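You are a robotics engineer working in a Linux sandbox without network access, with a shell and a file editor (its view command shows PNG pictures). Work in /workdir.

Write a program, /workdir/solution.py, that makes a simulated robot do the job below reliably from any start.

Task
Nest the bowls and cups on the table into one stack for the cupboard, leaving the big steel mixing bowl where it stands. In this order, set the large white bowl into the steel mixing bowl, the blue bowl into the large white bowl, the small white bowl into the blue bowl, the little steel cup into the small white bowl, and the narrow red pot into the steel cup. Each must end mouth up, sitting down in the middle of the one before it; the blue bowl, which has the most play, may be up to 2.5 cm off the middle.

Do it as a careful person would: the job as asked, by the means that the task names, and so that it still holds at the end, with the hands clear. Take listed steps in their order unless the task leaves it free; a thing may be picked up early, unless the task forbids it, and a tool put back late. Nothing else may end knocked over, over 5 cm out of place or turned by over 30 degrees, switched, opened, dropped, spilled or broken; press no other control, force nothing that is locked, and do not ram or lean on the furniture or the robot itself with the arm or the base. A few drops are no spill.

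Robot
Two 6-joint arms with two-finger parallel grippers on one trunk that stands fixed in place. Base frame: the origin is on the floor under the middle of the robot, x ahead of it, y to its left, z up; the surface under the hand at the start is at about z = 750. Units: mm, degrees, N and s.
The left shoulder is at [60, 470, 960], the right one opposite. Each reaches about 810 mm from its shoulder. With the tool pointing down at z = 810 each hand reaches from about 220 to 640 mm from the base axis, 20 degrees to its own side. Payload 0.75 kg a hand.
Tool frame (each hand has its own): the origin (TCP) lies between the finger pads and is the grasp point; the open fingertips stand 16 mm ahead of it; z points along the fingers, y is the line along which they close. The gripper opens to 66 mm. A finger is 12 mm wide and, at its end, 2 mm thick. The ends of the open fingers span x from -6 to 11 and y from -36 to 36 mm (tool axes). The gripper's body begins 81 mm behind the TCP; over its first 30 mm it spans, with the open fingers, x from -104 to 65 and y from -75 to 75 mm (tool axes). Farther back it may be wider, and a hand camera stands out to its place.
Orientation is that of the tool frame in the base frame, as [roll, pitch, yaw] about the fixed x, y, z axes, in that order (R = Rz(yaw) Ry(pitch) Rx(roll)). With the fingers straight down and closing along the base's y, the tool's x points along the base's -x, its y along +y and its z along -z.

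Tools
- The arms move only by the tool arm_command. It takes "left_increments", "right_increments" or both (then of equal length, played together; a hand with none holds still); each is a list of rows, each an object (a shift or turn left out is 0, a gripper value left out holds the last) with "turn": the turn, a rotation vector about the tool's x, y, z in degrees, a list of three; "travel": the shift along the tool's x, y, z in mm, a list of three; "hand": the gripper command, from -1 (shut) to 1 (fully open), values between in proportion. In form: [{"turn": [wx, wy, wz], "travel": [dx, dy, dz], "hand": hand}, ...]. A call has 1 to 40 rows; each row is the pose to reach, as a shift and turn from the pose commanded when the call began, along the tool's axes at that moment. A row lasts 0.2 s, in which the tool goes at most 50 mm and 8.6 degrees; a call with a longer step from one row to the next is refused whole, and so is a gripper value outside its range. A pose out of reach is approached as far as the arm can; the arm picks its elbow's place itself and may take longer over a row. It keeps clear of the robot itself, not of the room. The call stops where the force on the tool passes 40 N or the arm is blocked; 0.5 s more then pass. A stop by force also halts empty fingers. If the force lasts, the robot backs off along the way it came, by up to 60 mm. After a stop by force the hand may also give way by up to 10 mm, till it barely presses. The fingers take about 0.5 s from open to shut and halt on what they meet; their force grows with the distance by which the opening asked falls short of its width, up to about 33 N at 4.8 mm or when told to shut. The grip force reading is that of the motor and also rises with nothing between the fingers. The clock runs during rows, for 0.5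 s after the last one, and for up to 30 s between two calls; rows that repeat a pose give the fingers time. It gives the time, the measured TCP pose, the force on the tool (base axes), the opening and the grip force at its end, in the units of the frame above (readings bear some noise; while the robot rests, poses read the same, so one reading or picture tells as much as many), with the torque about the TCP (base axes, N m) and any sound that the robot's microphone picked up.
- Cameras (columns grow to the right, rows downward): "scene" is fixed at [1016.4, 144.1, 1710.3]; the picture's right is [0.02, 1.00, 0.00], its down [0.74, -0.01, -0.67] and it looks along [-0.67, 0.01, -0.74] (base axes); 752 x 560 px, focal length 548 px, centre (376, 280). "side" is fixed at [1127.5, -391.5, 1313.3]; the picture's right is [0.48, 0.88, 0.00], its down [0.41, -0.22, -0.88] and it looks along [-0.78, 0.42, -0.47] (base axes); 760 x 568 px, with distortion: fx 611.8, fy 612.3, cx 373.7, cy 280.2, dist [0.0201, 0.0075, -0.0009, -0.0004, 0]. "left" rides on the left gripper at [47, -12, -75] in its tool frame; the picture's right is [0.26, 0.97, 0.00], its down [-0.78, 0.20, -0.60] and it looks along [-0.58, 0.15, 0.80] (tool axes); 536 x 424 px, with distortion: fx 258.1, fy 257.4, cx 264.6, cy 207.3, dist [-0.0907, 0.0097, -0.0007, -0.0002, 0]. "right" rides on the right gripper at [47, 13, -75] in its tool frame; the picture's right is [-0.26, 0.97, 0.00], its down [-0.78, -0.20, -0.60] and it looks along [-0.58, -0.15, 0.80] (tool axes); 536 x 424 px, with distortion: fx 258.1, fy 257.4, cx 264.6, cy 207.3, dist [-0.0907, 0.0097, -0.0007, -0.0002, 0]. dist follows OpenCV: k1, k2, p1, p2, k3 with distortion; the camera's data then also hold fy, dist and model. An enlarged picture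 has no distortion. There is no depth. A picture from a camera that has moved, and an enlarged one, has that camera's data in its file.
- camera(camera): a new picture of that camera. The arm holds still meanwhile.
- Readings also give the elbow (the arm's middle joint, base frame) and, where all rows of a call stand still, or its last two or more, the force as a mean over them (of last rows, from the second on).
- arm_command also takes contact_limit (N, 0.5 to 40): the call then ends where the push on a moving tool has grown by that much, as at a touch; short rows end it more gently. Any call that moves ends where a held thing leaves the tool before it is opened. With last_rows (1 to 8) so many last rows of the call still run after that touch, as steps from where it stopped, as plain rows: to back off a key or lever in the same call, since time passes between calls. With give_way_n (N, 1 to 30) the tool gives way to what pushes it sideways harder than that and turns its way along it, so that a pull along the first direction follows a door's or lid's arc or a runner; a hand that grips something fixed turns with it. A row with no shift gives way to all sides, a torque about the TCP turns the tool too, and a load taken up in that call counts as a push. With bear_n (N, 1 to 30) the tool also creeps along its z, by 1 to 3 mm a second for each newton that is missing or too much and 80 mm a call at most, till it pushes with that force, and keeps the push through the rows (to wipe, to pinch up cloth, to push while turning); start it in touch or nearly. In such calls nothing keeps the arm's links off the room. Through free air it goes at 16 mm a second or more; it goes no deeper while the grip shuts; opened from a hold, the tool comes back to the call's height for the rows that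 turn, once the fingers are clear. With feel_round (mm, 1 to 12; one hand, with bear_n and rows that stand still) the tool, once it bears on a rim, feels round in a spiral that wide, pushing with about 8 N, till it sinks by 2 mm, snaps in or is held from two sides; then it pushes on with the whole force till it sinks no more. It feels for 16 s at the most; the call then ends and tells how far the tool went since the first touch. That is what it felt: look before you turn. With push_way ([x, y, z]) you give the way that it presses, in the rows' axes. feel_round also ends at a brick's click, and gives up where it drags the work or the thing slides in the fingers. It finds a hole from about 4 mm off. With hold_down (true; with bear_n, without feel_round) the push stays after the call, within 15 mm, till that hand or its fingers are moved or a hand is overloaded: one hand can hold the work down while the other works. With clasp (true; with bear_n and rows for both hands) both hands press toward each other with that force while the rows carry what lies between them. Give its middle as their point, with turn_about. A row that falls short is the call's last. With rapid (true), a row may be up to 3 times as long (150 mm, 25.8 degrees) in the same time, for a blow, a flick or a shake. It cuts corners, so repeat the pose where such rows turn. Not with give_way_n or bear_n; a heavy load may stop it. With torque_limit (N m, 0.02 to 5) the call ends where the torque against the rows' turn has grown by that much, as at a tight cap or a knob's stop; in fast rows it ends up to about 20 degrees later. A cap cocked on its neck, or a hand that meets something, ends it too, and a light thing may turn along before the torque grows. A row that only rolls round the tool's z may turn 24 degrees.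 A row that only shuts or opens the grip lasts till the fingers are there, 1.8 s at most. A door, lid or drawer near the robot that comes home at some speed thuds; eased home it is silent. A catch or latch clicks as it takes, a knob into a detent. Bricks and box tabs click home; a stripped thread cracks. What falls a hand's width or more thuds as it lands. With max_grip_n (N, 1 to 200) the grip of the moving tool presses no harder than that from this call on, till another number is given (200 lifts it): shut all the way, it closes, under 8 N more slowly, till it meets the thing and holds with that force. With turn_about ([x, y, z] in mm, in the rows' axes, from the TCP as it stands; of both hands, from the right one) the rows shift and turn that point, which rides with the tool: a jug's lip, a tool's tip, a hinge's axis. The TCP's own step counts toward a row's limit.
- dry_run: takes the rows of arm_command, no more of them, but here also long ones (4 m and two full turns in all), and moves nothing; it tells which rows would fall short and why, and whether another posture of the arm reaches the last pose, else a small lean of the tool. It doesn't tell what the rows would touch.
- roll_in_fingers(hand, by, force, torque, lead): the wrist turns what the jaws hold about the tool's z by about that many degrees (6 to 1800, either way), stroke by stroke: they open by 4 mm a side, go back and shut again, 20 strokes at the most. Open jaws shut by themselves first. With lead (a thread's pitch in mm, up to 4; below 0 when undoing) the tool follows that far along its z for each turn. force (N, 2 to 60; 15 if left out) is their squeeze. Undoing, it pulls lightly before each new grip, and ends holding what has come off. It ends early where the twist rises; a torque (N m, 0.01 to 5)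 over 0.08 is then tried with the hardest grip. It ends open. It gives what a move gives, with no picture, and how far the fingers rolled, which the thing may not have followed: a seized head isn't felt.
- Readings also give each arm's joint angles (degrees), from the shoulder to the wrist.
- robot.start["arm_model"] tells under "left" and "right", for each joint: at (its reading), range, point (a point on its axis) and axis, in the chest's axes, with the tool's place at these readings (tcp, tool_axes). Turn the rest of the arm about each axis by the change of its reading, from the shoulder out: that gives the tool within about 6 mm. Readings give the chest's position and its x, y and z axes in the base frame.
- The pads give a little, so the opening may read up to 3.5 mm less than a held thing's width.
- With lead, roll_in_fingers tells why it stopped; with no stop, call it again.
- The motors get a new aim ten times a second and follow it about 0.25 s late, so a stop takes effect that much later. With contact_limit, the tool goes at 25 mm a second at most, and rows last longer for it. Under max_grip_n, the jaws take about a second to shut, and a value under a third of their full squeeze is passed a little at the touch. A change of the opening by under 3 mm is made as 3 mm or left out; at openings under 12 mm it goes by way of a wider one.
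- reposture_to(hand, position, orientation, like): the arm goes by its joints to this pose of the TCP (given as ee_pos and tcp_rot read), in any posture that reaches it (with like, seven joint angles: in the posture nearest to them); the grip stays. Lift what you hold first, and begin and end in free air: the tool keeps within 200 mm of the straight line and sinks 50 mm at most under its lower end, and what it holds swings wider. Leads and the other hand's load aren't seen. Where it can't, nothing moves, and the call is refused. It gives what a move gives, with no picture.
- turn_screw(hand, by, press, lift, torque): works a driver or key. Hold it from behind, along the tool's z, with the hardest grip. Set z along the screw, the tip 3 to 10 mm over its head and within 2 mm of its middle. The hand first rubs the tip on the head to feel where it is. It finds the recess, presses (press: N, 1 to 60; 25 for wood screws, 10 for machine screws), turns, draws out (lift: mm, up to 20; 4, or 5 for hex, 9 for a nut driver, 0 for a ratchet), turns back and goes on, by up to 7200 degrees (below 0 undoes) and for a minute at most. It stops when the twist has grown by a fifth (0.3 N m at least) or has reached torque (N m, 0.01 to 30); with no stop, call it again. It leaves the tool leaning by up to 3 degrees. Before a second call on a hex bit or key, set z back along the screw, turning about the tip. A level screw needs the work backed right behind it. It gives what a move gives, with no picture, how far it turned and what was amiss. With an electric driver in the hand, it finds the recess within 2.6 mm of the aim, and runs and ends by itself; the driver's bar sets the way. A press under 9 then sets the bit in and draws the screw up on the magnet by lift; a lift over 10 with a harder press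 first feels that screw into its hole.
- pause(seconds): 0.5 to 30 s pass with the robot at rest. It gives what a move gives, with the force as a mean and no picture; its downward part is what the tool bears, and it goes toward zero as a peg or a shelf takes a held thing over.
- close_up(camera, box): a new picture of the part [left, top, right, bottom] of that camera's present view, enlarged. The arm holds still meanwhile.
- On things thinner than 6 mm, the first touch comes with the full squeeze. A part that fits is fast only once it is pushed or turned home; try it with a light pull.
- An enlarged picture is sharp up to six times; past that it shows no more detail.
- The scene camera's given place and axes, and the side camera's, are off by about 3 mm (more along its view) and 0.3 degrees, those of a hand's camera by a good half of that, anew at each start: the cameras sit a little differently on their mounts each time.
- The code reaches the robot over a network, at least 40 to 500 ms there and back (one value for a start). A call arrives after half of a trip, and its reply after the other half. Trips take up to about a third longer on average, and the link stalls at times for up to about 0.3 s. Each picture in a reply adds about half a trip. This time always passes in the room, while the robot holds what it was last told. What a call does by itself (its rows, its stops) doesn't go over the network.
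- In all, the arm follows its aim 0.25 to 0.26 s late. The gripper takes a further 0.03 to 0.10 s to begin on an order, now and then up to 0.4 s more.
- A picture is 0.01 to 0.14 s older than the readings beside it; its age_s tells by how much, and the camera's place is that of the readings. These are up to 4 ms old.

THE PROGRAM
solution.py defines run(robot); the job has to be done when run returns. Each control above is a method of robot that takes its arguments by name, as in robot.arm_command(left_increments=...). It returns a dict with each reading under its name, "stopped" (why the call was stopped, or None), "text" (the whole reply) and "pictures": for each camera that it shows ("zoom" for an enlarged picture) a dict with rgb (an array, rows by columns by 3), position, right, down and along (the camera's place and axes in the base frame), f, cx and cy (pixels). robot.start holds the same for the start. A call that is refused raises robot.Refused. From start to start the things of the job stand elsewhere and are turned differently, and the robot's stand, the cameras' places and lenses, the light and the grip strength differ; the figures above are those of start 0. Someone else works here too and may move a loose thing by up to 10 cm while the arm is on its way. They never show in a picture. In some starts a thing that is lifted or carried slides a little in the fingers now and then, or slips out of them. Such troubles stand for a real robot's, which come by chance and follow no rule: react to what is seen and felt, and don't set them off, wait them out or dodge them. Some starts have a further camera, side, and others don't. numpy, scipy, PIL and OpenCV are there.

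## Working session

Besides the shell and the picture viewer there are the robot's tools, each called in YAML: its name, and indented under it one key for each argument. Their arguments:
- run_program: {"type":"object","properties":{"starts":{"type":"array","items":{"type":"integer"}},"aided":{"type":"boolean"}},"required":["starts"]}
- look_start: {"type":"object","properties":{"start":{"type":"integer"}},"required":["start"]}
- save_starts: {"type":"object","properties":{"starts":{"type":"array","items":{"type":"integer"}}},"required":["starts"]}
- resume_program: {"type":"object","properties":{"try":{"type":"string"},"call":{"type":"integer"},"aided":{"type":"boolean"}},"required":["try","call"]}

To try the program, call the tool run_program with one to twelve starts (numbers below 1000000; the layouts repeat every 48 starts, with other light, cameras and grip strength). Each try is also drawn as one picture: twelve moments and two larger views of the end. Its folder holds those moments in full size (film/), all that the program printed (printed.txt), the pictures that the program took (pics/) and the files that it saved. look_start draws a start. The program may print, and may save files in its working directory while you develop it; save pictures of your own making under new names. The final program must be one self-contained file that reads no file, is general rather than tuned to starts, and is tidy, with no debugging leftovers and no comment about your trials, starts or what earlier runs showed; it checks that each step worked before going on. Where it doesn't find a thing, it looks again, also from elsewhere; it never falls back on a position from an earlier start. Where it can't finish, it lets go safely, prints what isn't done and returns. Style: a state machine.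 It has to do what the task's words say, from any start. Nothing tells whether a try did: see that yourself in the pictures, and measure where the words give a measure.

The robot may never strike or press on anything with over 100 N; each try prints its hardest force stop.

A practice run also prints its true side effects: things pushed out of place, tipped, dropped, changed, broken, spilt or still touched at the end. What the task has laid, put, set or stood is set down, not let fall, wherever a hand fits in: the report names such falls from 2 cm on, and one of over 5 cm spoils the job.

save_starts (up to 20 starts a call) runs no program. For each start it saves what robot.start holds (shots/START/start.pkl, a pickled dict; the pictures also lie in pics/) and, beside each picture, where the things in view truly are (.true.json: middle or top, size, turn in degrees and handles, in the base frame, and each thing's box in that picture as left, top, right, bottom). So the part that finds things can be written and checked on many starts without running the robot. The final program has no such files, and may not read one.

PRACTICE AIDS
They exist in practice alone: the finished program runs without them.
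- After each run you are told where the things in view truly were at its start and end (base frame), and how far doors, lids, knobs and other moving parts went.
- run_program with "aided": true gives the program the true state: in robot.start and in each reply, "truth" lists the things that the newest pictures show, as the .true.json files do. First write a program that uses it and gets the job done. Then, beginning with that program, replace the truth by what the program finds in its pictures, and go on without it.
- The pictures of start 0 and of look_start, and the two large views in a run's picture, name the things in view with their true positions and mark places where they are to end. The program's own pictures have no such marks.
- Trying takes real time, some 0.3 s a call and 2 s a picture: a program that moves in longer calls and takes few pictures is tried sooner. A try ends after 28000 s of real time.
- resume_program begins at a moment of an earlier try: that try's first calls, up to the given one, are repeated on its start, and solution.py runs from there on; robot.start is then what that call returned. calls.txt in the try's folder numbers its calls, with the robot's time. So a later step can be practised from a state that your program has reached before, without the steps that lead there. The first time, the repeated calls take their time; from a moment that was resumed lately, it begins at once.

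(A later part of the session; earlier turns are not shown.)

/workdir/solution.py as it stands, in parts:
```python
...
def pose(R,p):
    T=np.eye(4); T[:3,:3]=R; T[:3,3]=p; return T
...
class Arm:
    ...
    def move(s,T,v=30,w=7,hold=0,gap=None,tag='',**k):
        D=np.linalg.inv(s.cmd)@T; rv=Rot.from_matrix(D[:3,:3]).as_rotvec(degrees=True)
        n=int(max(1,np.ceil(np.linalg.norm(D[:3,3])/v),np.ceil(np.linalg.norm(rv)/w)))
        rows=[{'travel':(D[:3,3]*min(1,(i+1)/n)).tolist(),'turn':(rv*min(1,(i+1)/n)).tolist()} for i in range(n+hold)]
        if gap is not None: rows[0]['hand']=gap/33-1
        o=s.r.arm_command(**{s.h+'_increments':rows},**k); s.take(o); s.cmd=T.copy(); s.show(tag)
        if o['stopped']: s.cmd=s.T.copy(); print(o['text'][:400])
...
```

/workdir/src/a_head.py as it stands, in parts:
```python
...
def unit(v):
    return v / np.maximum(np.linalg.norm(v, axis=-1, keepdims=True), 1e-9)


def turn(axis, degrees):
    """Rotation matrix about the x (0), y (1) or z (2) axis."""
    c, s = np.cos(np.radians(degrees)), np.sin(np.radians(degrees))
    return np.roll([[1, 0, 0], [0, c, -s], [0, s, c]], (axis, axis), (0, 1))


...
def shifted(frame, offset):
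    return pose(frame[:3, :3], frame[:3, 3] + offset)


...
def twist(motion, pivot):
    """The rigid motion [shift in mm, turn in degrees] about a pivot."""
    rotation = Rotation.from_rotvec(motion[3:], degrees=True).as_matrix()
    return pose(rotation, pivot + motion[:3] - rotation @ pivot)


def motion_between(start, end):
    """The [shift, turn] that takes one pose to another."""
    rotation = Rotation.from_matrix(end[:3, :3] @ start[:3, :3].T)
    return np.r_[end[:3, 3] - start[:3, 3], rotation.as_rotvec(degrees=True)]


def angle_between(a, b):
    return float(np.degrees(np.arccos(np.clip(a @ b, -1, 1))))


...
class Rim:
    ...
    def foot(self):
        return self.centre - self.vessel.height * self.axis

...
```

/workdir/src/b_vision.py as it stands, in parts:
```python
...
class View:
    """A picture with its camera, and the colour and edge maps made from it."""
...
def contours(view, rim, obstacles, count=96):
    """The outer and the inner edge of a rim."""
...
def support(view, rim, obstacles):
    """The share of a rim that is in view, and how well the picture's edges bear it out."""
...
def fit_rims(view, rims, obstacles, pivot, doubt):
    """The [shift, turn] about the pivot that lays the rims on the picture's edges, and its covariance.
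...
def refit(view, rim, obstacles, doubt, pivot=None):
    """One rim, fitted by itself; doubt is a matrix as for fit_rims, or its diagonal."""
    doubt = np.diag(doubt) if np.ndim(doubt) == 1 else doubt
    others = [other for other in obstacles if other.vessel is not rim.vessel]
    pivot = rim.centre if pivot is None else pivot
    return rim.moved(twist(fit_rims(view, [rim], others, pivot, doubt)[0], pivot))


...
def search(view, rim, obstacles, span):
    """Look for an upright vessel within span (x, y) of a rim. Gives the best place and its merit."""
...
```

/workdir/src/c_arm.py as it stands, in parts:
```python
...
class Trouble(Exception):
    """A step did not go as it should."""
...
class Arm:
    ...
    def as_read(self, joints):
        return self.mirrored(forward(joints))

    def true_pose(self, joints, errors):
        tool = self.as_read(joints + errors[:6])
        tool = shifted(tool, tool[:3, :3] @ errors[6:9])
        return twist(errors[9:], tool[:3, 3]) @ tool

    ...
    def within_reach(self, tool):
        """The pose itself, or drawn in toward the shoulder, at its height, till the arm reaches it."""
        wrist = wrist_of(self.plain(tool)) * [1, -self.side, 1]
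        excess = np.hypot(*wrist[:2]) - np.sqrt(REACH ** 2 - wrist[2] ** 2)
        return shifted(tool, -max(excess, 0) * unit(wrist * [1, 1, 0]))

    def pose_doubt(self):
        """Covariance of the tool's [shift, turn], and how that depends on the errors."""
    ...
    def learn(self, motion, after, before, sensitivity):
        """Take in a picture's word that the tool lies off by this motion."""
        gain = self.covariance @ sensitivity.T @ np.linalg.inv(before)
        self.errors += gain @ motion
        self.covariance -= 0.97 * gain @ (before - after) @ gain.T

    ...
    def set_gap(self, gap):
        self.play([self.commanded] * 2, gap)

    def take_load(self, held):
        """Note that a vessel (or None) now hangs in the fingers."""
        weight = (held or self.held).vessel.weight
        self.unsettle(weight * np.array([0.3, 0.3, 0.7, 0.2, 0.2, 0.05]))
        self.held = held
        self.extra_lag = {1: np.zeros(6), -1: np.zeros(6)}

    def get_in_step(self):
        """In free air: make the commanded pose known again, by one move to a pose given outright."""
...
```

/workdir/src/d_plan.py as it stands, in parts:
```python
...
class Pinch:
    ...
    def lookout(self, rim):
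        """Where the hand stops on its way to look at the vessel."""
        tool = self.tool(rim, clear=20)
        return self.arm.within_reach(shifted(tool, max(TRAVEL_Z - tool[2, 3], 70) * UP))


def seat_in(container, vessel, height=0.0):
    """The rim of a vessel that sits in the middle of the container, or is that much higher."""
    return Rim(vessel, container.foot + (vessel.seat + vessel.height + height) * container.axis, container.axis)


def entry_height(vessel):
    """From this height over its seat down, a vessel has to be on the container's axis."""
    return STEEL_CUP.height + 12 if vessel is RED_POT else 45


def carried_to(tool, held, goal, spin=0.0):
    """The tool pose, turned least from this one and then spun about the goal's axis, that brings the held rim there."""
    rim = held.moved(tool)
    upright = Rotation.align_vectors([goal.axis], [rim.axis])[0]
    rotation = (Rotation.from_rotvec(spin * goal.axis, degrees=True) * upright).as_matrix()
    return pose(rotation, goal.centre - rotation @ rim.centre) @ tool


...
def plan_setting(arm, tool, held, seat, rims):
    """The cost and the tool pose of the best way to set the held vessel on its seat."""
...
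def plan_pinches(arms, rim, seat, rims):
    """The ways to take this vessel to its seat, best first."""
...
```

View /tmp/m.jpg

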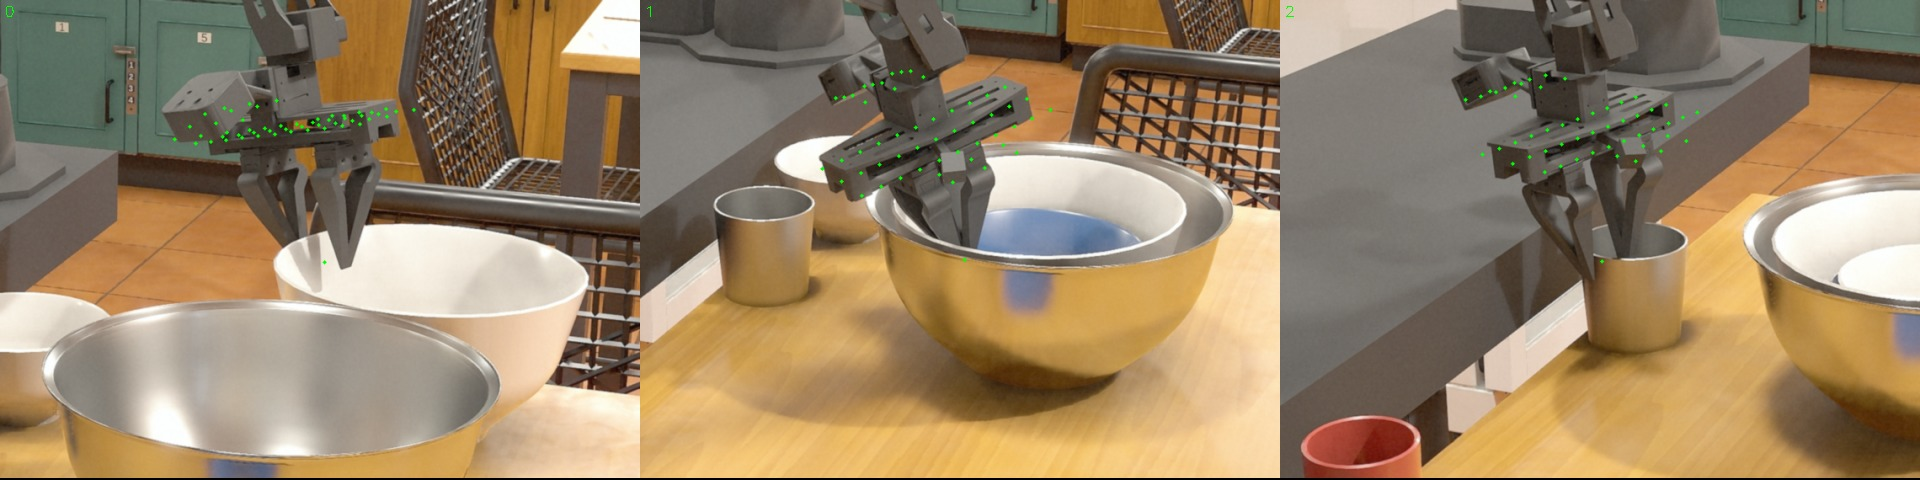

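```bash
cd /workdir && cat > src/e_job.py <<'E'

# -------------------------------------------------------------------- the job

WORK_MIDDLE, WORK_SPAN = (480.0, 0.0), (310, 520)
FIXED_CAMERA_DOUBT = np.diag([4, 4, 4, 0.35, 0.35, 0.35])
MOST_TRIES = 6    # for one vessel


class Job:
    """The state machine. Each state is a method that returns the next state."""

    def __init__(self, robot):
        self.robot = robot
        self.arms = [Arm(robot, hand) for hand in HANDS]
        self.fixed_cameras = [name for name in ("scene", "side") if name in robot.start["pictures"]]
        self.rims = {}     # where each vessel that is not in a hand was last seen
        self.level = 1     # so many vessels make up the stack
        self.tries = {vessel: 0 for vessel in STACK}
        self.arm = self.arms[0]
        self.pinch = None

    def run(self):
        state = self.prepare
        while state:
            try:
                state = state()
            except (Trouble, self.robot.Refused) as trouble:
                print(f"{state.__name__}: {trouble}")
                state = self.after_trouble(state)

    def after_trouble(self, state):
        if state == self.give_up:
            return None
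        self.tries[self.vessel] += 1
        return self.give_up if self.tries[self.vessel] > MOST_TRIES else self.recover

    @property
    def vessel(self):
        return STACK[min(self.level, len(STACK) - 1)]

    @property
    def known(self):
        return list(self.rims.values())

    def seat(self, height=0.0):
        return seat_in(self.rims[STACK[self.level - 1]], self.vessel, height)

    # ---- seeing

    def align(self, view, pivot, doubt, loose=()):
        """Correct the view's camera by the rims in it, and follow vessels that have been moved.

        Loose rims only hide others. Gives the vessels seen and the covariance of the correction.
        """
        given, loose = view.frame, list(loose)
        for again in (True, False):
            view.frame = given
            motion, covariance = fit_rims(view, self.known, loose, pivot, doubt)
            view.frame = np.linalg.inv(twist(motion, pivot)) @ given
            marks = {rim.vessel: support(view, rim, self.known + loose) for rim in self.known}
            seen = [vessel for vessel, (share, borne) in marks.items() if share > 0.1 and borne > 0.6]
            missing = [vessel for vessel, (share, borne) in marks.items() if share > 0.25 and borne <= 0.6]
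            if sum(marks[vessel][0] for vessel in seen) < 0.15:
                view.frame, seen = given, []
            if not (again and self.follow(view, missing, seen, loose)):
                break
        for vessel in seen:
            if marks[vessel][0] > 0.45:
                self.rims[vessel] = refit(view, self.rims[vessel], self.known + loose, [1, 1, 0, 0, 0, 0])
        return seen, covariance

    def follow(self, view, missing, seen, loose):
        """Look round for vessels that are not where they were. Tells whether any was found."""
        stack, moved = STACK[:self.level], False
        if any(vessel in seen for vessel in stack):
            missing = [vessel for vessel in missing if vessel not in stack]
        for vessel in missing:
            if vessel in stack[1:]:
                continue
            found, merit = search(view, self.rims[vessel], self.known + loose, (135, 135))
            if merit > 0.65:
                offset = (found.centre - self.rims[vessel].centre) * [1, 1, 0]
                for member in stack if vessel in stack else [vessel]:
                    self.rims[member] = self.rims[member].moved(pose(np.eye(3), offset))
                moved = True
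        return moved

    def look_from_room(self, camera="scene"):
        view = View(self.robot.camera(camera=camera)["pictures"][camera])
        return view, self.align(view, view.eye, FIXED_CAMERA_DOUBT)[0]

    def look(self, arm, loose=()):
        """A picture from a hand: tells where the hand, what it holds and the vessels round it are."""
        view, tool = arm.view(), arm.tool
        if arm.held:
            loose = [self.find_held(view, arm)]
            arm.held = loose[0].moved(np.linalg.inv(tool))
        before, sensitivity = arm.pose_doubt()
        seen, after = self.align(view, tool[:3, 3], np.linalg.cholesky(before), loose)
        if seen:
            motion = motion_between(tool, view.frame @ np.linalg.inv(arm.camera_mount))
            arm.learn(motion, after, before, sensitivity)
        return view, seen

    def find_held(self, view, arm):
        """The rim of the held vessel, which may have slid or swung in the fingers."""
        tool = arm.tool
        doubt = np.kron(np.eye(2), tool[:3, :3]) * [2, 1.5, 2.5, 3, 4, 5]
        fits = []
        for scale in (1, 2.5):
            rim = refit(view, arm.held.moved(tool), [], scale * doubt, tool[:3, 3])
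            fits.append((support(view, rim, [])[1], rim))
            if fits[-1][0] > 0.85:
                break
        borne, rim = max(fits, key=lambda fit: fit[0])
        if borne < 0.55 or arm.gap < 0.6:
            raise Trouble(f"the {rim.vessel.name} is not in the fingers as it should be")
        return rim

    def search_table(self, view):
        """Add the vessels that this view shows standing on the table."""
        for vessel in (*STACK[:4], RED_POT, STEEL_CUP):
            if vessel not in self.rims:
                anywhere = Rim(vessel, np.r_[WORK_MIDDLE, TABLE_Z + vessel.height], UP)
                found, merit = search(view, anywhere, self.known, WORK_SPAN)
                if merit > 0.6:
                    self.rims[vessel] = replace(found, centre=np.r_[found.centre[:2], anywhere.centre[2]])

    # ---- moving

    def raise_hand(self, arm):
        if arm.tool[2, 3] < TRAVEL_Z - 10:
            arm.move(arm.within_reach(shifted(arm.tool, (TRAVEL_Z - arm.tool[2, 3]) * UP)), pace=20)

    def park(self, arm):
        if np.abs(arm.joints - PARKED).max() > 6:
            self.raise_hand(arm)
            arm.get_in_step()
            arm.go(PARKED, 40, OPENING)

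    def overlook(self, arm, x, y):
        """Look down on the table from over this place (y counts toward the arm's own side)."""
        self.raise_hand(arm)
        arm.get_in_step()
        facing = turn(2, 180 - 50 * arm.side) @ turn(0, 180) @ turn(1, 15)
        arm.move(pose(facing, (x, arm.side * y, 1060)), pace=40, gap=14)
        return self.look(arm)

    def let_go(self):
        """Open just enough to free the wall, and draw the fingers off it."""
        arm, rim = self.arm, self.arm.held.moved(self.arm.tool)
        arm.take_load(None)
        arm.set_gap(13)
        away = -(arm.tool[:3, :3] @ turn(1, -self.pinch.swing))[:, 2]
        arm.move(arm.within_reach(shifted(arm.tool, (rim.vessel.bite + 15) * away)), pace=10)
        return rim

    # ---- the states

    def prepare(self):
        self.search_table(View(self.robot.start["pictures"]["scene"]))
        for arm in self.arms:
            self.overlook(arm, 340, 210)
            self.park(arm)
        return self.survey

    def survey(self):
        """Find every vessel, from the room's cameras or else from the hands."""
        for camera in self.fixed_cameras:
            if len(self.rims) < len(STACK):
                self.search_table(self.look_from_room(camera)[0])
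        for place in ((300, 120), (300, 330), (470, 250)):
            for arm in self.arms:
                if len(self.rims) < len(STACK):
                    self.search_table(self.overlook(arm, *place)[0])
                    self.park(arm)
        if len(self.rims) < len(STACK):
            raise Trouble("cannot find the " + ", ".join(v.name for v in STACK if v not in self.rims))
        return self.choose

    def choose(self):
        """Pick the hand and the pinch for the next vessel."""
        self.look_from_room()
        pinches = plan_pinches(self.arms, self.rims[self.vessel], self.seat(), self.known)
        if not pinches:
            raise Trouble(f"no hand can bring the {self.vessel.name} to the stack")
        self.pinch, self.arm = pinches[0], pinches[0].arm
        return self.approach

    def approach(self):
        """Bring the open fingers astride the wall, looking again at each stage."""
        arm, pinch, vessel = self.arm, self.pinch, self.vessel
        planned = self.rims[vessel].centre
        arm.move(pinch.lookout(self.rims[vessel]), pace=40, gap=OPENING)
        for clear in (16, None, None, None, None):
            if vessel not in self.look(arm)[1]:
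                raise Trouble(f"the {vessel.name} is not where it was")
            if np.linalg.norm(self.rims[vessel].centre - planned) > 20:
                self.park(arm)
                self.tries[vessel] += 0.5
                return self.choose
            goal = pinch.tool(self.rims[vessel], clear)
            miss = motion_between(arm.tool, goal)
            if np.linalg.norm(miss[:3]) < 3 and abs(miss[2]) < 1.8:
                return self.grip
            arm.move(goal, pace=12 if clear is None else 20, within=1.8 if clear is None else 4)
        return self.grip

    def grip(self):
        arm = self.arm
        arm.set_gap(0)
        if not 0.6 < arm.gap < 12:
            raise Trouble(f"the fingers missed the wall of the {self.vessel.name}")
        arm.take_load(self.rims.pop(self.vessel).moved(np.linalg.inv(arm.tool)))
        self.look(arm)
        return self.lift

    def lift(self):
        """Raise the vessel a little, see how it hangs, then level it and go up to carrying height."""
        arm, vessel = self.arm, self.vessel
        start = arm.held.moved(arm.tool).centre
        for height, pace in ((start[2] + 20, 8), (CARRY_Z + vessel.height, 20)):
            goal = Rim(vessel, np.r_[start[:2], height], UP)
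            arm.move(arm.within_reach(carried_to(arm.tool, arm.held, goal)), pace)
            self.look(arm)
        return self.carry

    def carry(self):
        arm, seat = self.arm, self.seat()
        cost, there = plan_setting(arm, arm.tool, arm.held, seat, self.known)
        if np.isinf(cost):
            raise Trouble(f"the {self.vessel.name} cannot be set in as it is held")
        arm.move(arm.within_reach(shifted(there, (CARRY_Z - seat.foot[2]) * UP)), pace=25)
        return self.lower

    def lower(self):
        """Go down the container's axis by stages, centring at each, till the vessel sits."""
        arm = self.arm
        self.look(arm)
        for height in (entry_height(self.vessel), 14, -1):
            for _ in range(3):
                goal = self.seat(height)
                arm.move(arm.within_reach(carried_to(arm.tool, arm.held, goal)), pace=12 if height > 0 else 5, within=2)
                self.look(arm)
                rim, goal = arm.held.moved(arm.tool), self.seat(height)
                if np.linalg.norm(rim.foot - goal.foot) < 3 and angle_between(rim.axis, goal.axis) < 3:
                    break
        return self.release

    def release(self):
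        arm, seat = self.arm, self.seat()
        rim = self.let_go()
        self.raise_hand(arm)
        view, _ = self.look(arm, [rim])
        rim = refit(view, rim, self.known, [4, 4, 3, 3, 3, 0])
        self.rims[self.vessel] = Rim(self.vessel, np.r_[rim.centre[:2], seat.centre[2]], UP)
        self.checked = rim
        self.park(arm)
        self.level += 1
        return self.choose if self.level < len(STACK) else None

    def recover(self):
        return self.give_up

    def give_up(self):
        return None


def run(robot):
    Job(robot).run()
E
cat > debug.py <<'E'


# ======================= development only =======================
import pickle as _pk, time as _time
np.set_printoptions(precision=1, suppress=True, linewidth=250)
_N = dict(zip(STACK, ['steel mixing bowl', 'serving bowl', 'fruit bowl', 'cereal bowl', 'dosing cup', 'spoon pot']))
_F = dict(zip(STACK, ['mixing bowl', 'serving bowl', 'fruit bowl', 'bowl', 'grinder cup', None]))
_out = open('dbg.txt', 'w'); _print = print
def _say(*a):
    import re
    _print(re.sub(r'\[ ', '[', re.sub(r' +', ' ', ' '.join(str(x) for x in a))), file=_out, flush=True)
def print(*a):
    _print(*a); _say('!!', *a)
class _Log:
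    def __init__(s, robot):
        s.r = robot; s.start = robot.start; s.Refused = robot.Refused; s.f = open('log.pkl', 'wb'); s.tag = ''; s.n = 0; s.clock = 0; s.T = {}; s.fresh = {}
        s.dump('start', {}, robot.start)
    def dump(s, n, k, o):
        s.fresh = {(t['name'], 'centre' in t): t for t in o.get('truth', [])}; s.T.update(s.fresh); s.clock = o.get('clock', s.clock)
        o = dict(o); o['pictures'] = {c: dict(p, rgb=cv2.imencode('.jpg', p['rgb'], [cv2.IMWRITE_JPEG_QUALITY, 97, cv2.IMWRITE_JPEG_SAMPLING_FACTOR, cv2.IMWRITE_JPEG_SAMPLING_FACTOR_444])[1]) for c, p in o['pictures'].items()}
        _pk.dump((n, s.tag, k, o), s.f); s.f.flush()
        extra = [l for l in o['text'].split('\n') if not l.startswith(('clock', 'left_', 'right_', 'chest', 'taken')) and 'joints allow' not in l]
        if extra: _say('   TEXT', s.n, n, extra)
    def __getattr__(s, n):
        def call(**k):
            o = getattr(s.r, n)(**k); s.n += 1; s.dump(n, k, o); return o
        return call
def _cmp(log, rim):
    t = log.fresh.get((_N[rim.vessel], True))
    mid = rim.centre - rim.axis * rim.vessel.height / 2
    txt = f'mid {mid} ax {np.degrees(rim.axis[:2])}'
    if t:
        txt += f" err {mid - t['centre']} T.tilt {t['tilt']}"
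        f = log.fresh.get((_F[rim.vessel], False))
        if f and t['tilt']: txt += f" {np.degrees(unit(np.array(t['centre']) - f['top'])[:2]).round()}"
    return txt
def _draw(view, rims, name):
    im = np.ascontiguousarray(view.rgb[:, :, ::-1].clip(0, 255).astype(np.uint8))
    for r in rims:
        for e in contours(view, r, rims)[:1]:
            for u in e.pixels: cv2.circle(im, (int(u[0] * 16), int(u[1] * 16)), 14, (0, 255, 0), -1, cv2.LINE_AA, 4)
    cv2.imwrite(name, im)
def _patch():
    look = Job.look
    def look2(s, arm, *a, **k):
        before = arm.errors.copy(); t = _time.process_time()
        _pk.dump(('state', s.robot.tag, dict(hand=arm.hand, level=s.level, rims=[(STACK.index(r.vessel), r.centre, r.axis) for r in s.known], held=arm.held and (STACK.index(arm.held.vessel), arm.held.centre, arm.held.axis), errors=before, cov=arm.covariance.copy(), gap=arm.gap, looked=arm.looked_from), {'pictures': {}}), s.robot.f)
        view, seen = look(s, arm, *a, **k)
        rims = s.known + ([arm.held.moved(arm.tool)] if arm.held else [])
        su = ' '.join(f'{STACK.index(r.vessel)}:{a:.1f}/{b:.2f}' for r in rims for a, b in [support(view, r, rims)] if a > 0.05)
        _say(f' {s.robot.n} look', arm.hand[0], 'corr', motion_between(arm.true_pose(arm.joints, before), arm.tool), su, f'{_time.process_time() - t:.1f}s')
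        if arm.held: _say('      held', arm.held.centre, np.degrees(arm.held.axis[:2]), 'gap', arm.gap, _cmp(s.robot, rims[-1]))
        _draw(view, rims, f'v{s.robot.n:03d}_{s.robot.tag}.jpg')
        return view, seen
    Job.look = look2
    go = Arm.go
    def go2(s, goal, *a, **k):
        try: go(s, goal, *a, **k)
        finally: _say(f' {s.robot.n} go', s.hand[0], s.tool[:3, 3].round(), s.joints.round(), 'miss', motion_between(s.as_read(goal), s.as_read(s.joints)))
    Arm.go = go2
    import functools
    def wrap(name):
        f = getattr(Job, name)
        @functools.wraps(f)
        def g(s):
            s.robot.tag = name; _say(f'== {name} {s.vessel.name} call {s.robot.n} t={s.robot.clock}')
            r = f(s)
            if name == 'choose' and s.pinch: _say('   pinch', s.arm.hand, s.pinch.swing, s.pinch.outward)
            if name in ('release', 'inspect'):
                if hasattr(s, 'checked'): _say('   CHECKED', _cmp(s.robot, s.checked))
                _say('   STACK', [(s.robot.T[(_N[v], True)]['centre'], s.robot.T[(_N[v], True)]['tilt']) for v in STACK[:s.level] if (_N[v], True) in s.robot.T])
            return r
        setattr(Job, name, g)
    names = list(Job.__dict__); names = names[names.index('prepare'):names.index('give_up') + 1]
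    for name in names: wrap(name)
_patch()
def run(robot):
    Job(_Log(robot)).run()
E
cat > build.sh <<'E'
#!/bin/bash
cd /workdir
if [ "$1" = final ]; then cat src/*.py > solution.py; else cat src/*.py debug.py $2 > solution.py; fi
python3 -m py_compile solution.py && wc -l solution.py
E
chmod +x build.sh; ./build.sh; df -h /workdir | tail -1
```

```text
1102 solution.py
/dev/vda        252G  2.1G   80G   3% /
```

run_program:
  starts: [9]
  aided: true

```text
start 9: the program ran to its end; ended at 324 s after 215 calls; force stops 0; side effects: none; picture: runs/009_start9/film.png
truly, at the start (base frame, mm): serving bowl middle [520.0, 260.0, 808.0], turned -90.0 degrees; mixing bowl top [480.0, 0.0, 754.0], turned -90.0 degrees; fruit bowl middle [500.0, -250.0, 786.0], turned -90.0 degrees; serving bowl top [520.0, 260.0, 761.0], turned -90.0 degrees; cereal bowl middle [253.0, 183.0, 785.0], turned -13.0 degrees; fruit bowl top [500.0, -250.0, 761.0], turned -90.0 degrees; dosing cup middle [239.0, 39.0, 788.0], turned 169.0 degrees; bowl top [253.0, 183.0, 761.0], turned -13.0 degrees; spoon pot middle [245.0, -330.0, 793.0], turned 64.0 degrees; grinder cup top [239.0, 39.0, 754.0], turned 169.0 degrees; steel mixing bowl middle [480.0, 0.0, 812.0], turned -90.0 degrees
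truly, at the end (base frame, mm): serving bowl middle [467.0, -1.0, 812.0], turned -114.0 degrees; mixing bowl top [469.0, 1.0, 754.0], turned -89.0 degrees; fruit bowl middle [473.0, 12.0, 801.0], turned -76.0 degrees; serving bowl top [467.0, -1.0, 765.0], turned -114.0 degrees; cereal bowl middle [475.0, 14.0, 810.0], turned 20.0 degrees; fruit bowl top [473.0, 12.0, 776.0], turned -76.0 degrees; dosing cup middle [474.0, 13.0, 832.0], turned 121.0 degrees; bowl top [475.0, 14.0, 787.0], turned 20.0 degrees; spoon pot middle [473.0, 13.0, 843.0], turned -169.0 degrees; grinder cup top [477.0, 19.0, 799.0], turned 121.0 degrees
```

```bash
cd /workdir && ls && cat build.sh && cat src/a_head.py && cat src/b_vision.py
```

```text
__pycache__
build.sh
debug.py
dev.py
exp1.py
exp2.py
kin0.py
lib0.py
mont.py
pics
prof.py
runs
shots
solution.py
src
start0
t_cal.py
t_plan.py
t_post.py
t_scene.py
util.py
#!/bin/bash
cd /workdir
if [ "$1" = final ]; then cat src/*.py > solution.py; else cat src/*.py debug.py $2 > solution.py; fi
python3 -m py_compile solution.py && wc -l solution.py
"""Nest five bowls and cups, in order, in the steel mixing bowl.

Every vessel is known by its rim, a circle of known size. Rims are fitted to the
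edges in the pictures; the same fits tell how far a hand truly is from where its
motors say, and how a vessel sits in the fingers. A vessel is pinched by its wall,
carried over the stack, lowered under the eye of the hand's camera and let go when
it sits. A state machine (class Job) checks each step before it takes the next.
"""
from dataclasses import dataclass, replace

import cv2
import numpy as np
from scipy.spatial.transform import Rotation

TABLE_Z = 750.0
UP = np.array([0.0, 0.0, 1.0])
HANDS = ("left", "right")


# ---------------------------------------------------------------- the vessels

@dataclass(frozen=True)
class Vessel:
    """Shape (mm) of a vessel, and how it is held and nested."""
    name: str
    colour: str
    outline: tuple    # (height, outer radius), from the foot to the rim
    lip: float        # width of the rim's top
    seat: float       # height of its foot over the foot of the vessel it sits in
    play: float       # how far off that vessel's middle it may end
    lean: float       # slope of the wall under the rim, degrees
    bite: float       # how far the fingertips reach down the wall
    weight: float     # N

    @property
    def height(self):
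        return self.outline[-1][0]

    @property
    def radius(self):
        return self.outline[-1][1]


MIXING_BOWL = Vessel("steel mixing bowl", "steel", ((0, 52), (25, 85), (65, 111), (119, 123), (124.7, 129.6)),
                     lip=6.7, seat=0, play=0, lean=0, bite=0, weight=0)
LARGE_BOWL = Vessel("large white bowl", "white", ((0, 42), (10, 46), (35, 74), (65, 91), (116, 104.4)),
                    lip=4.6, seat=4, play=12, lean=12, bite=32, weight=6.0)
BLUE_BOWL = Vessel("blue bowl", "blue", ((0, 30), (8, 33), (22, 51), (42, 64), (71, 71.5)),
                   lip=4.3, seat=11, play=18, lean=13, bite=22, weight=2.7)
SMALL_BOWL = Vessel("small white bowl", "white", ((0, 26), (8, 29), (22, 45), (42, 56), (69, 63.7)),
                    lip=4.4, seat=11, play=9, lean=12, bite=15, weight=2.2)
STEEL_CUP = Vessel("steel cup", "steel", ((0, 35), (75, 39.8)),
                   lip=2.2, seat=18, play=9, lean=3, bite=20, weight=1.2)
RED_POT = Vessel("red pot", "red", ((0, 30), (85, 31.8)),
                 lip=3.0, seat=4, play=8, lean=1.5, bite=14, weight=1.5)
STACK = (MIXING_BOWL, LARGE_BOWL, BLUE_BOWL, SMALL_BOWL, STEEL_CUP, RED_POT)


# ------------------------------------------------------------------- geometry

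def unit(v):
    return v / np.maximum(np.linalg.norm(v, axis=-1, keepdims=True), 1e-9)


def turn(axis, degrees):
    """Rotation matrix about the x (0), y (1) or z (2) axis."""
    c, s = np.cos(np.radians(degrees)), np.sin(np.radians(degrees))
    return np.roll([[1, 0, 0], [0, c, -s], [0, s, c]], (axis, axis), (0, 1))


def pose(rotation, position):
    matrix = np.eye(4)
    matrix[:3, :3], matrix[:3, 3] = rotation, position
    return matrix


def shifted(frame, offset):
    return pose(frame[:3, :3], frame[:3, 3] + offset)


def apply(frame, points):
    return np.asarray(points, float) @ frame[:3, :3].T + frame[:3, 3]


def twist(motion, pivot):
    """The rigid motion [shift in mm, turn in degrees] about a pivot."""
    rotation = Rotation.from_rotvec(motion[3:], degrees=True).as_matrix()
    return pose(rotation, pivot + motion[:3] - rotation @ pivot)


def motion_between(start, end):
    """The [shift, turn] that takes one pose to another."""
    rotation = Rotation.from_matrix(end[:3, :3] @ start[:3, :3].T)
    return np.r_[end[:3, 3] - start[:3, 3], rotation.as_rotvec(degrees=True)]


def angle_between(a, b):
    return float(np.degrees(np.arccos(np.clip(a @ b, -1, 1))))


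@dataclass(frozen=True, eq=False)
class Rim:
    """Where a vessel is: the middle of its rim and the way its mouth faces."""
    vessel: Vessel
    centre: np.ndarray
    axis: np.ndarray

    @property
    def tilt(self):
        return angle_between(self.axis, UP)

    @property
    def foot(self):
        return self.centre - self.vessel.height * self.axis

    def moved(self, frame):
        return Rim(self.vessel, apply(frame, self.centre), frame[:3, :3] @ self.axis)

    def spokes(self, count):
        """Unit vectors from the middle to evenly spaced points of the rim."""
        first = unit(np.cross(self.axis, np.eye(3)[np.argmin(np.abs(self.axis))]))
        angles = np.arange(count)[:, None] * 2 * np.pi / count
        return np.cos(angles) * first + np.sin(angles) * np.cross(self.axis, first)

    def cylindrical(self, points):
        """Height over the foot and distance from the axis."""
        offset = points - self.foot
        height = offset @ self.axis
        return height, np.sqrt(np.maximum((offset ** 2).sum(-1) - height ** 2, 0))

    def distance(self, points):
        """The least distance of the points from this vessel's wall."""
        levels, radii = np.transpose(self.vessel.outline)
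        wall = np.linspace(0, levels[-1], 12)
        height, distance = self.cylindrical(points)
        return float(np.hypot(height[:, None] - wall, distance[:, None] - np.interp(wall, levels, radii)).min())

    def hides(self, eye, points):
        """Which of the points lie behind this vessel's wall, seen from the eye."""
        levels, radii = np.transpose(self.vessel.outline)
        height, distance = self.cylindrical(points)
        rise = self.cylindrical(eye)[0] - height
        beside = (height > 0) & (height < levels[-1])
        inside = beside & (distance < np.interp(height, levels, radii))
        outside = (beside & ~inside) | (height <= 0)
        for level, radius in self.vessel.outline:
            share = (level - height) / np.where(np.abs(rise) < 1e-6, 1e-6, rise)
            crosses = (share > 0) & (share < 1)
            within = self.cylindrical(points + share[..., None] * (eye - points))[1] < radius
            inside, outside = inside | (crosses & within), outside | (crosses & ~within)
        return inside & outside


# --------------------------------------------------------------------- vision

# Sections of a finger in the tool frame: z, least x, most x, thickness.
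FINGER = ((16, -5, 7, 2), (-10, -12, 13, 15), (-30, -19, 19, 22), (-42, -22, 24, 32), (-58, -28, 27, 30))


def ramp(value, low, high):
    return np.clip((value - low) / (high - low), 0, 1)


def camera_pose(picture):
    axes = np.column_stack([picture["right"], picture["down"], picture["along"]])
    return pose(Rotation.from_matrix(axes).as_matrix(), picture["position"])


class View:
    """A picture with its camera, and the colour and edge maps made from it."""

    def __init__(self, picture):
        self.frame = camera_pose(picture)
        self.focal = np.array([picture["f"], picture.get("fy", picture["f"])])
        self.middle = np.array([picture["cx"], picture["cy"]]) - 0.5
        self.dist = picture.get("dist", np.zeros(5))
        self.rgb = cv2.GaussianBlur(np.asarray(picture["rgb"], np.float32), (0, 0), 0.7)
        self.size = np.array(self.rgb.shape[1::-1])
        self.clear = np.pad(np.ones(self.size[::-1] - 6, np.uint8), 3)
        red, green, blue = cv2.split(self.rgb)
        least, most = self.rgb.min(2), self.rgb.max(2)
        grey = ramp((most - least) / (most + 10), 0.42, 0.25)
        # How well a pixel matches a colour, and a shade in which a rim of that colour stands out.
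        self.match = {
            "steel": grey,
            "white": grey * ramp(least, 70, 120),
            "blue": ramp((blue - red) / (most + 10), 0.02, 0.2),
            "red": ramp((red - green) / (most + 10), 0.25, 0.45)
            * ramp((green - blue) / (most - least + 5), 0.32, 0.2),
        }
        self.shade = {"steel": least, "white": least, "blue": blue - 0.8 * red,
                      "red": red - 1.6 * green + 0.6 * blue, "light": self.rgb.mean(2)}
        self._slopes = {}

    @property
    def eye(self):
        return self.frame[:3, 3]

    def project(self, points):
        local = (points - self.eye) @ self.frame[:3, :3]
        depth = np.maximum(local[..., 2], 0.5 * np.hypot(local[..., 0], local[..., 1]) + 1e-6)
        x, y = local[..., 0] / depth, local[..., 1] / depth
        k1, k2, p1, p2, k3 = self.dist
        r2 = x * x + y * y
        gain = 1 + r2 * (k1 + r2 * (k2 + r2 * k3)) + 2 * (p1 * y + p2 * x)
        return np.stack([x * gain + p2 * r2, y * gain + p1 * r2], -1) * self.focal + self.middle

    def mask_fingers(self, tool, gap):
        for side in (1, -1):
            sections = [self.project(apply(tool, [(x, side * (gap / 2 + y), z)
                                                  for x in (least, most) for y in (0, thickness)]))
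                        for z, least, most, thickness in FINGER]
            for pair in zip(sections, sections[1:]):
                hull = cv2.convexHull(np.vstack(pair).astype(np.int32))
                cv2.fillConvexPoly(self.clear, hull, 0)
                cv2.polylines(self.clear, [hull], True, 0, 16)

    def at(self, image, pixels):
        index = np.clip(np.rint(pixels).astype(int), 0, self.size - 1)
        return image[index[..., 1], index[..., 0]]

    def sees(self, points, obstacles):
        seen = self.at(self.clear, self.project(points)) > 0
        for rim in obstacles:
            seen &= ~rim.hides(self.eye, points)
        return seen

    def slope(self, shade, spread=0):
        """Gradient of a shade; with a spread, levelled to about unit size and smeared."""
        if (shade, spread) not in self._slopes:
            slope = np.dstack([cv2.Sobel(self.shade[shade], -1, *way, scale=1 / 8) for way in ((1, 0), (0, 1))])
            if spread:
                slope /= np.linalg.norm(slope, axis=2, keepdims=True) + 6
                slope = cv2.GaussianBlur(slope, (0, 0), spread) * np.float32(np.hypot(1, 0.7 * spread))
            self._slopes[shade, spread] = slope
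        return self._slopes[shade, spread]


@dataclass
class Contour:
    """Visible points of one edge of a rim, with normals that point off the rim's top."""
    shade: str
    colour: str
    worth: float
    points: np.ndarray
    pixels: np.ndarray
    normals: np.ndarray
    share: float


def contours(view, rim, obstacles, count=96):
    """The outer and the inner edge of a rim."""
    vessel, spokes = rim.vessel, rim.spokes(count)
    others = [other for other in obstacles if other.vessel is not vessel]
    edges = []
    for radius, way, shade, worth in ((vessel.radius, 1, vessel.colour, 1.0),
                                      (vessel.radius - vessel.lip, -1, "light", 1.0 if vessel.radius < 50 else 0.3)):
        points = rim.centre + radius * spokes
        pixels = view.project(points)
        along = view.project(points + np.cross(rim.axis, spokes)) - pixels
        normals = unit(along[:, ::-1] * [1, -1])
        across = ((view.project(points + spokes) - pixels) * normals).sum(1, keepdims=True)
        normals *= way * np.sign(across)
        # Blur pushes the two edges of a rim apart where it is thinner than three pixels.
        pixels = pixels + normals * 0.25 * np.maximum(3 - vessel.lip * np.abs(across), 0)
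        seen = view.sees(points, others) & view.sees(points + 1.5 * way * spokes, others)
        edges.append(Contour(shade, vessel.colour, worth, points[seen], pixels[seen], normals[seen], seen.mean()))
    return edges


def edge_candidates(view, edge, reach, keep=4):
    """Offsets along the normals, and weights, of the likeliest edges near a contour."""
    steps = np.arange(-reach - 1, reach + 2)
    probes = (edge.pixels[:, None] + steps[:, None] * edge.normals[:, None]).astype(np.float32)
    slope = cv2.remap(view.slope(edge.shade), probes, None, cv2.INTER_LINEAR)
    fall = -(slope * edge.normals[:, None]).sum(2)
    square = ramp(fall / (np.linalg.norm(slope, axis=2) + 1e-3), 0.8, 0.96)
    colour = np.maximum(*(view.at(view.match[edge.colour], probes - back * edge.normals[:, None]) for back in (1, 3)))
    strength = np.maximum(fall - 1, 0)
    weight = strength / (strength + 5) * square * (0.25 + 0.75 * colour) * view.at(view.clear, probes)
    before, here, after = fall[:, :-2], fall[:, 1:-1], fall[:, 2:]
    weight = weight[:, 1:-1] * ((here >= before) & (here > after))
    offset = steps[1:-1] + np.clip(0.5 * (after - before) / np.maximum(2 * here - before - after, 1e-3), -1, 1)
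    best = np.argsort(-weight, axis=1)[:, :keep]
    return np.take_along_axis(offset, best, 1), np.take_along_axis(weight, best, 1)


def pixel_flow(view, points, pivot):
    """How the points' pixels move with a small [shift, turn] about the pivot."""
    nudges = [np.broadcast_to(axis, points.shape) for axis in np.eye(3)]
    nudges += [np.radians(np.cross(axis, points - pivot)) for axis in np.eye(3)]
    return np.moveaxis(view.project(points + 0.1 * np.array(nudges)) - view.project(points), 0, -1) * 10


def support(view, rim, obstacles):
    """The share of a rim that is in view, and how well the picture's edges bear it out."""
    edges = [edge for edge in contours(view, rim, obstacles) if edge.worth == 1 and len(edge.points) > 3]
    scores = [0.0]
    for edge in edges:
        offset, weight = edge_candidates(view, edge, 4)
        slack = 1.2 + 0.4 * view.focal[0] / np.linalg.norm(edge.points - view.eye, axis=1, keepdims=True)
        scores.append(float(np.mean((ramp(weight, 0.05, 0.35) * (np.abs(offset) < slack)).max(1))))
    return (edges[0].share if edges else 0.0), max(scores)


def best_guesses(view, edges, flows, spread, keep=40):
    """Of many random motions (in standard deviations), those that lay the contours on edges."""
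    random = np.random.default_rng(0)
    guesses = random.normal(size=(2500, flows[0].shape[2])) * random.uniform(0.2, 1.4, (2500, 1))
    score = -0.25 * (guesses ** 2).sum(1)
    for edge, flow in zip(edges, flows):
        if edge.worth == 1:
            pixels = edge.pixels[::2] + np.moveaxis(flow[::2] @ guesses.T, 2, 0)
            fall = -(view.at(view.slope(edge.shade, spread), pixels) * edge.normals[::2]).sum(2)
            score += (np.clip(fall, 0, 0.8) * view.at(view.clear, pixels)).sum(1)
    return np.vstack([np.zeros(guesses.shape[1]), guesses[np.argsort(-score)[:keep]]])


def fit_rims(view, rims, obstacles, pivot, doubt):
    """The [shift, turn] about the pivot that lays the rims on the picture's edges, and its covariance.

    The columns of doubt are the motions by which they may be off, one standard deviation each.
    """
    estimate, stiffness = np.zeros(doubt.shape[1]), np.eye(doubt.shape[1])
    for stage, widths in enumerate(((5, 4, 3, 2.5, 2, 1.5, 1.5), (2.5, 2, 1.5, 1.2), (1.2, 1.0, 1.0))):
        motion = twist(doubt @ estimate, pivot)
        placed = [rim.moved(motion) for rim in rims]
        edges = [edge for rim in placed for edge in contours(view, rim, placed + obstacles) if len(edge.points) > 3]
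        if not edges:
            break
        flows = [pixel_flow(view, edge.points, apply(motion, pivot)) @ doubt for edge in edges]
        jacobian = np.vstack([np.einsum("ni,nip->np", edge.normals, flow) for edge, flow in zip(edges, flows)])
        trials, reach = estimate[None], 6
        if stage == 0:
            reach = int(np.clip(3 * np.median(np.linalg.norm(jacobian, axis=1)), 6, 45))
            trials = best_guesses(view, edges, flows, 4 if reach > 15 else 2)
        found = [edge_candidates(view, edge, reach, keep=6) for edge in edges]
        offset = np.vstack([pair[0] for pair in found])
        weight = np.vstack([pair[1] for pair in found])
        worth = np.concatenate([np.full(len(edge.points), edge.worth) for edge in edges])
        for width in np.minimum(widths, reach / 3):
            miss = offset - ((trials - estimate) @ jacobian.T)[..., None]
            pull = weight * np.exp(-0.5 * (miss / width) ** 2)
            total = pull.sum(2)
            trust = 0.5 * worth * total / (total + 0.25) / width ** 2
            weighted = trust[:, None] * jacobian.T
            push = weighted @ ((pull * miss).sum(2) / (total + 1e-9))[..., None] - trials[..., None]
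            normal = weighted @ jacobian + np.eye(len(estimate))
            trials = trials + np.linalg.solve(normal, push)[..., 0]
        best = np.argmax(np.log1p(pull.max(2) / 0.25) @ worth - (trials ** 2).sum(1))
        estimate, stiffness = trials[best], normal[best]
    return doubt @ estimate, doubt @ np.linalg.solve(stiffness, doubt.T)


def refit(view, rim, obstacles, doubt, pivot=None):
    """One rim, fitted by itself; doubt is a matrix as for fit_rims, or its diagonal."""
    doubt = np.diag(doubt) if np.ndim(doubt) == 1 else doubt
    others = [other for other in obstacles if other.vessel is not rim.vessel]
    pivot = rim.centre if pivot is None else pivot
    return rim.moved(twist(fit_rims(view, [rim], others, pivot, doubt)[0], pivot))


def filling(view, rim, centres, obstacles):
    """For the rim put at each of the centres, how much of its mouth shows its colour."""
    disc = np.vstack([share * rim.vessel.radius * rim.spokes(count) for share, count in ((0.4, 5), (0.8, 11))])
    points = centres[..., None, :] + disc
    seen = view.sees(points, obstacles)
    match = view.at(view.match[rim.vessel.colour], view.project(points))
    return (match * seen).sum(-1) / np.maximum(seen.sum(-1), 5)


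def search(view, rim, obstacles, span):
    """Look for an upright vessel within span (x, y) of a rim. Gives the best place and its merit."""
    vessel = rim.vessel
    others = [other for other in obstacles if other.vessel is not vessel]
    step = max(3.0, vessel.radius / 14)
    xs, ys = np.meshgrid(*(np.arange(-reach, reach + 1, step) for reach in span))
    centres = rim.centre + np.column_stack([xs.ravel(), ys.ravel(), np.zeros(xs.size)])
    for other in others:
        if abs(other.foot[2] - rim.foot[2]) < 3:
            room = 0.75 * (other.vessel.radius + vessel.radius)
            centres = centres[np.linalg.norm((centres - other.centre)[:, :2], axis=1) > room]
    centres = centres[filling(view, rim, centres, []) > 0.35]
    spokes = rim.spokes(24)
    points = centres[:, None] + vessel.radius * spokes
    seen = view.sees(points, others)
    pixels = view.project(points)
    normals = unit(view.project(points + spokes) - pixels)
    spread = int(np.clip(0.6 * step * view.focal[0] / np.linalg.norm(rim.centre - view.eye), 1, 4))
    fall = -(view.at(view.slope(vessel.colour, spread), pixels) * normals).sum(2)
    if vessel is STEEL_CUP:
        inner = view.project(points - vessel.lip * spokes) - normals
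        fall = np.maximum(fall, (view.at(view.slope("light", spread), inner) * normals).sum(2))
    score = (np.clip(fall, 0, 0.6) * seen).sum(1) / (seen.sum(1) + 6)
    best, merit = None, 0.0
    for _ in range(5):
        if not np.any(score > 0.1):
            break
        centre = centres[np.argmax(score)]
        score[np.linalg.norm(centres - centre, axis=1) < 0.4 * vessel.radius] = 0
        found = refit(view, replace(rim, centre=centre), others, [step, step, 1, 0, 0, 0])
        share, borne = support(view, found, others)
        value = borne * ramp(share, 0.1, 0.5) * ramp(filling(view, found, found.centre, others), 0.2, 0.7)
        if value > merit:
            best, merit = found, float(value)
    return best, merit
```

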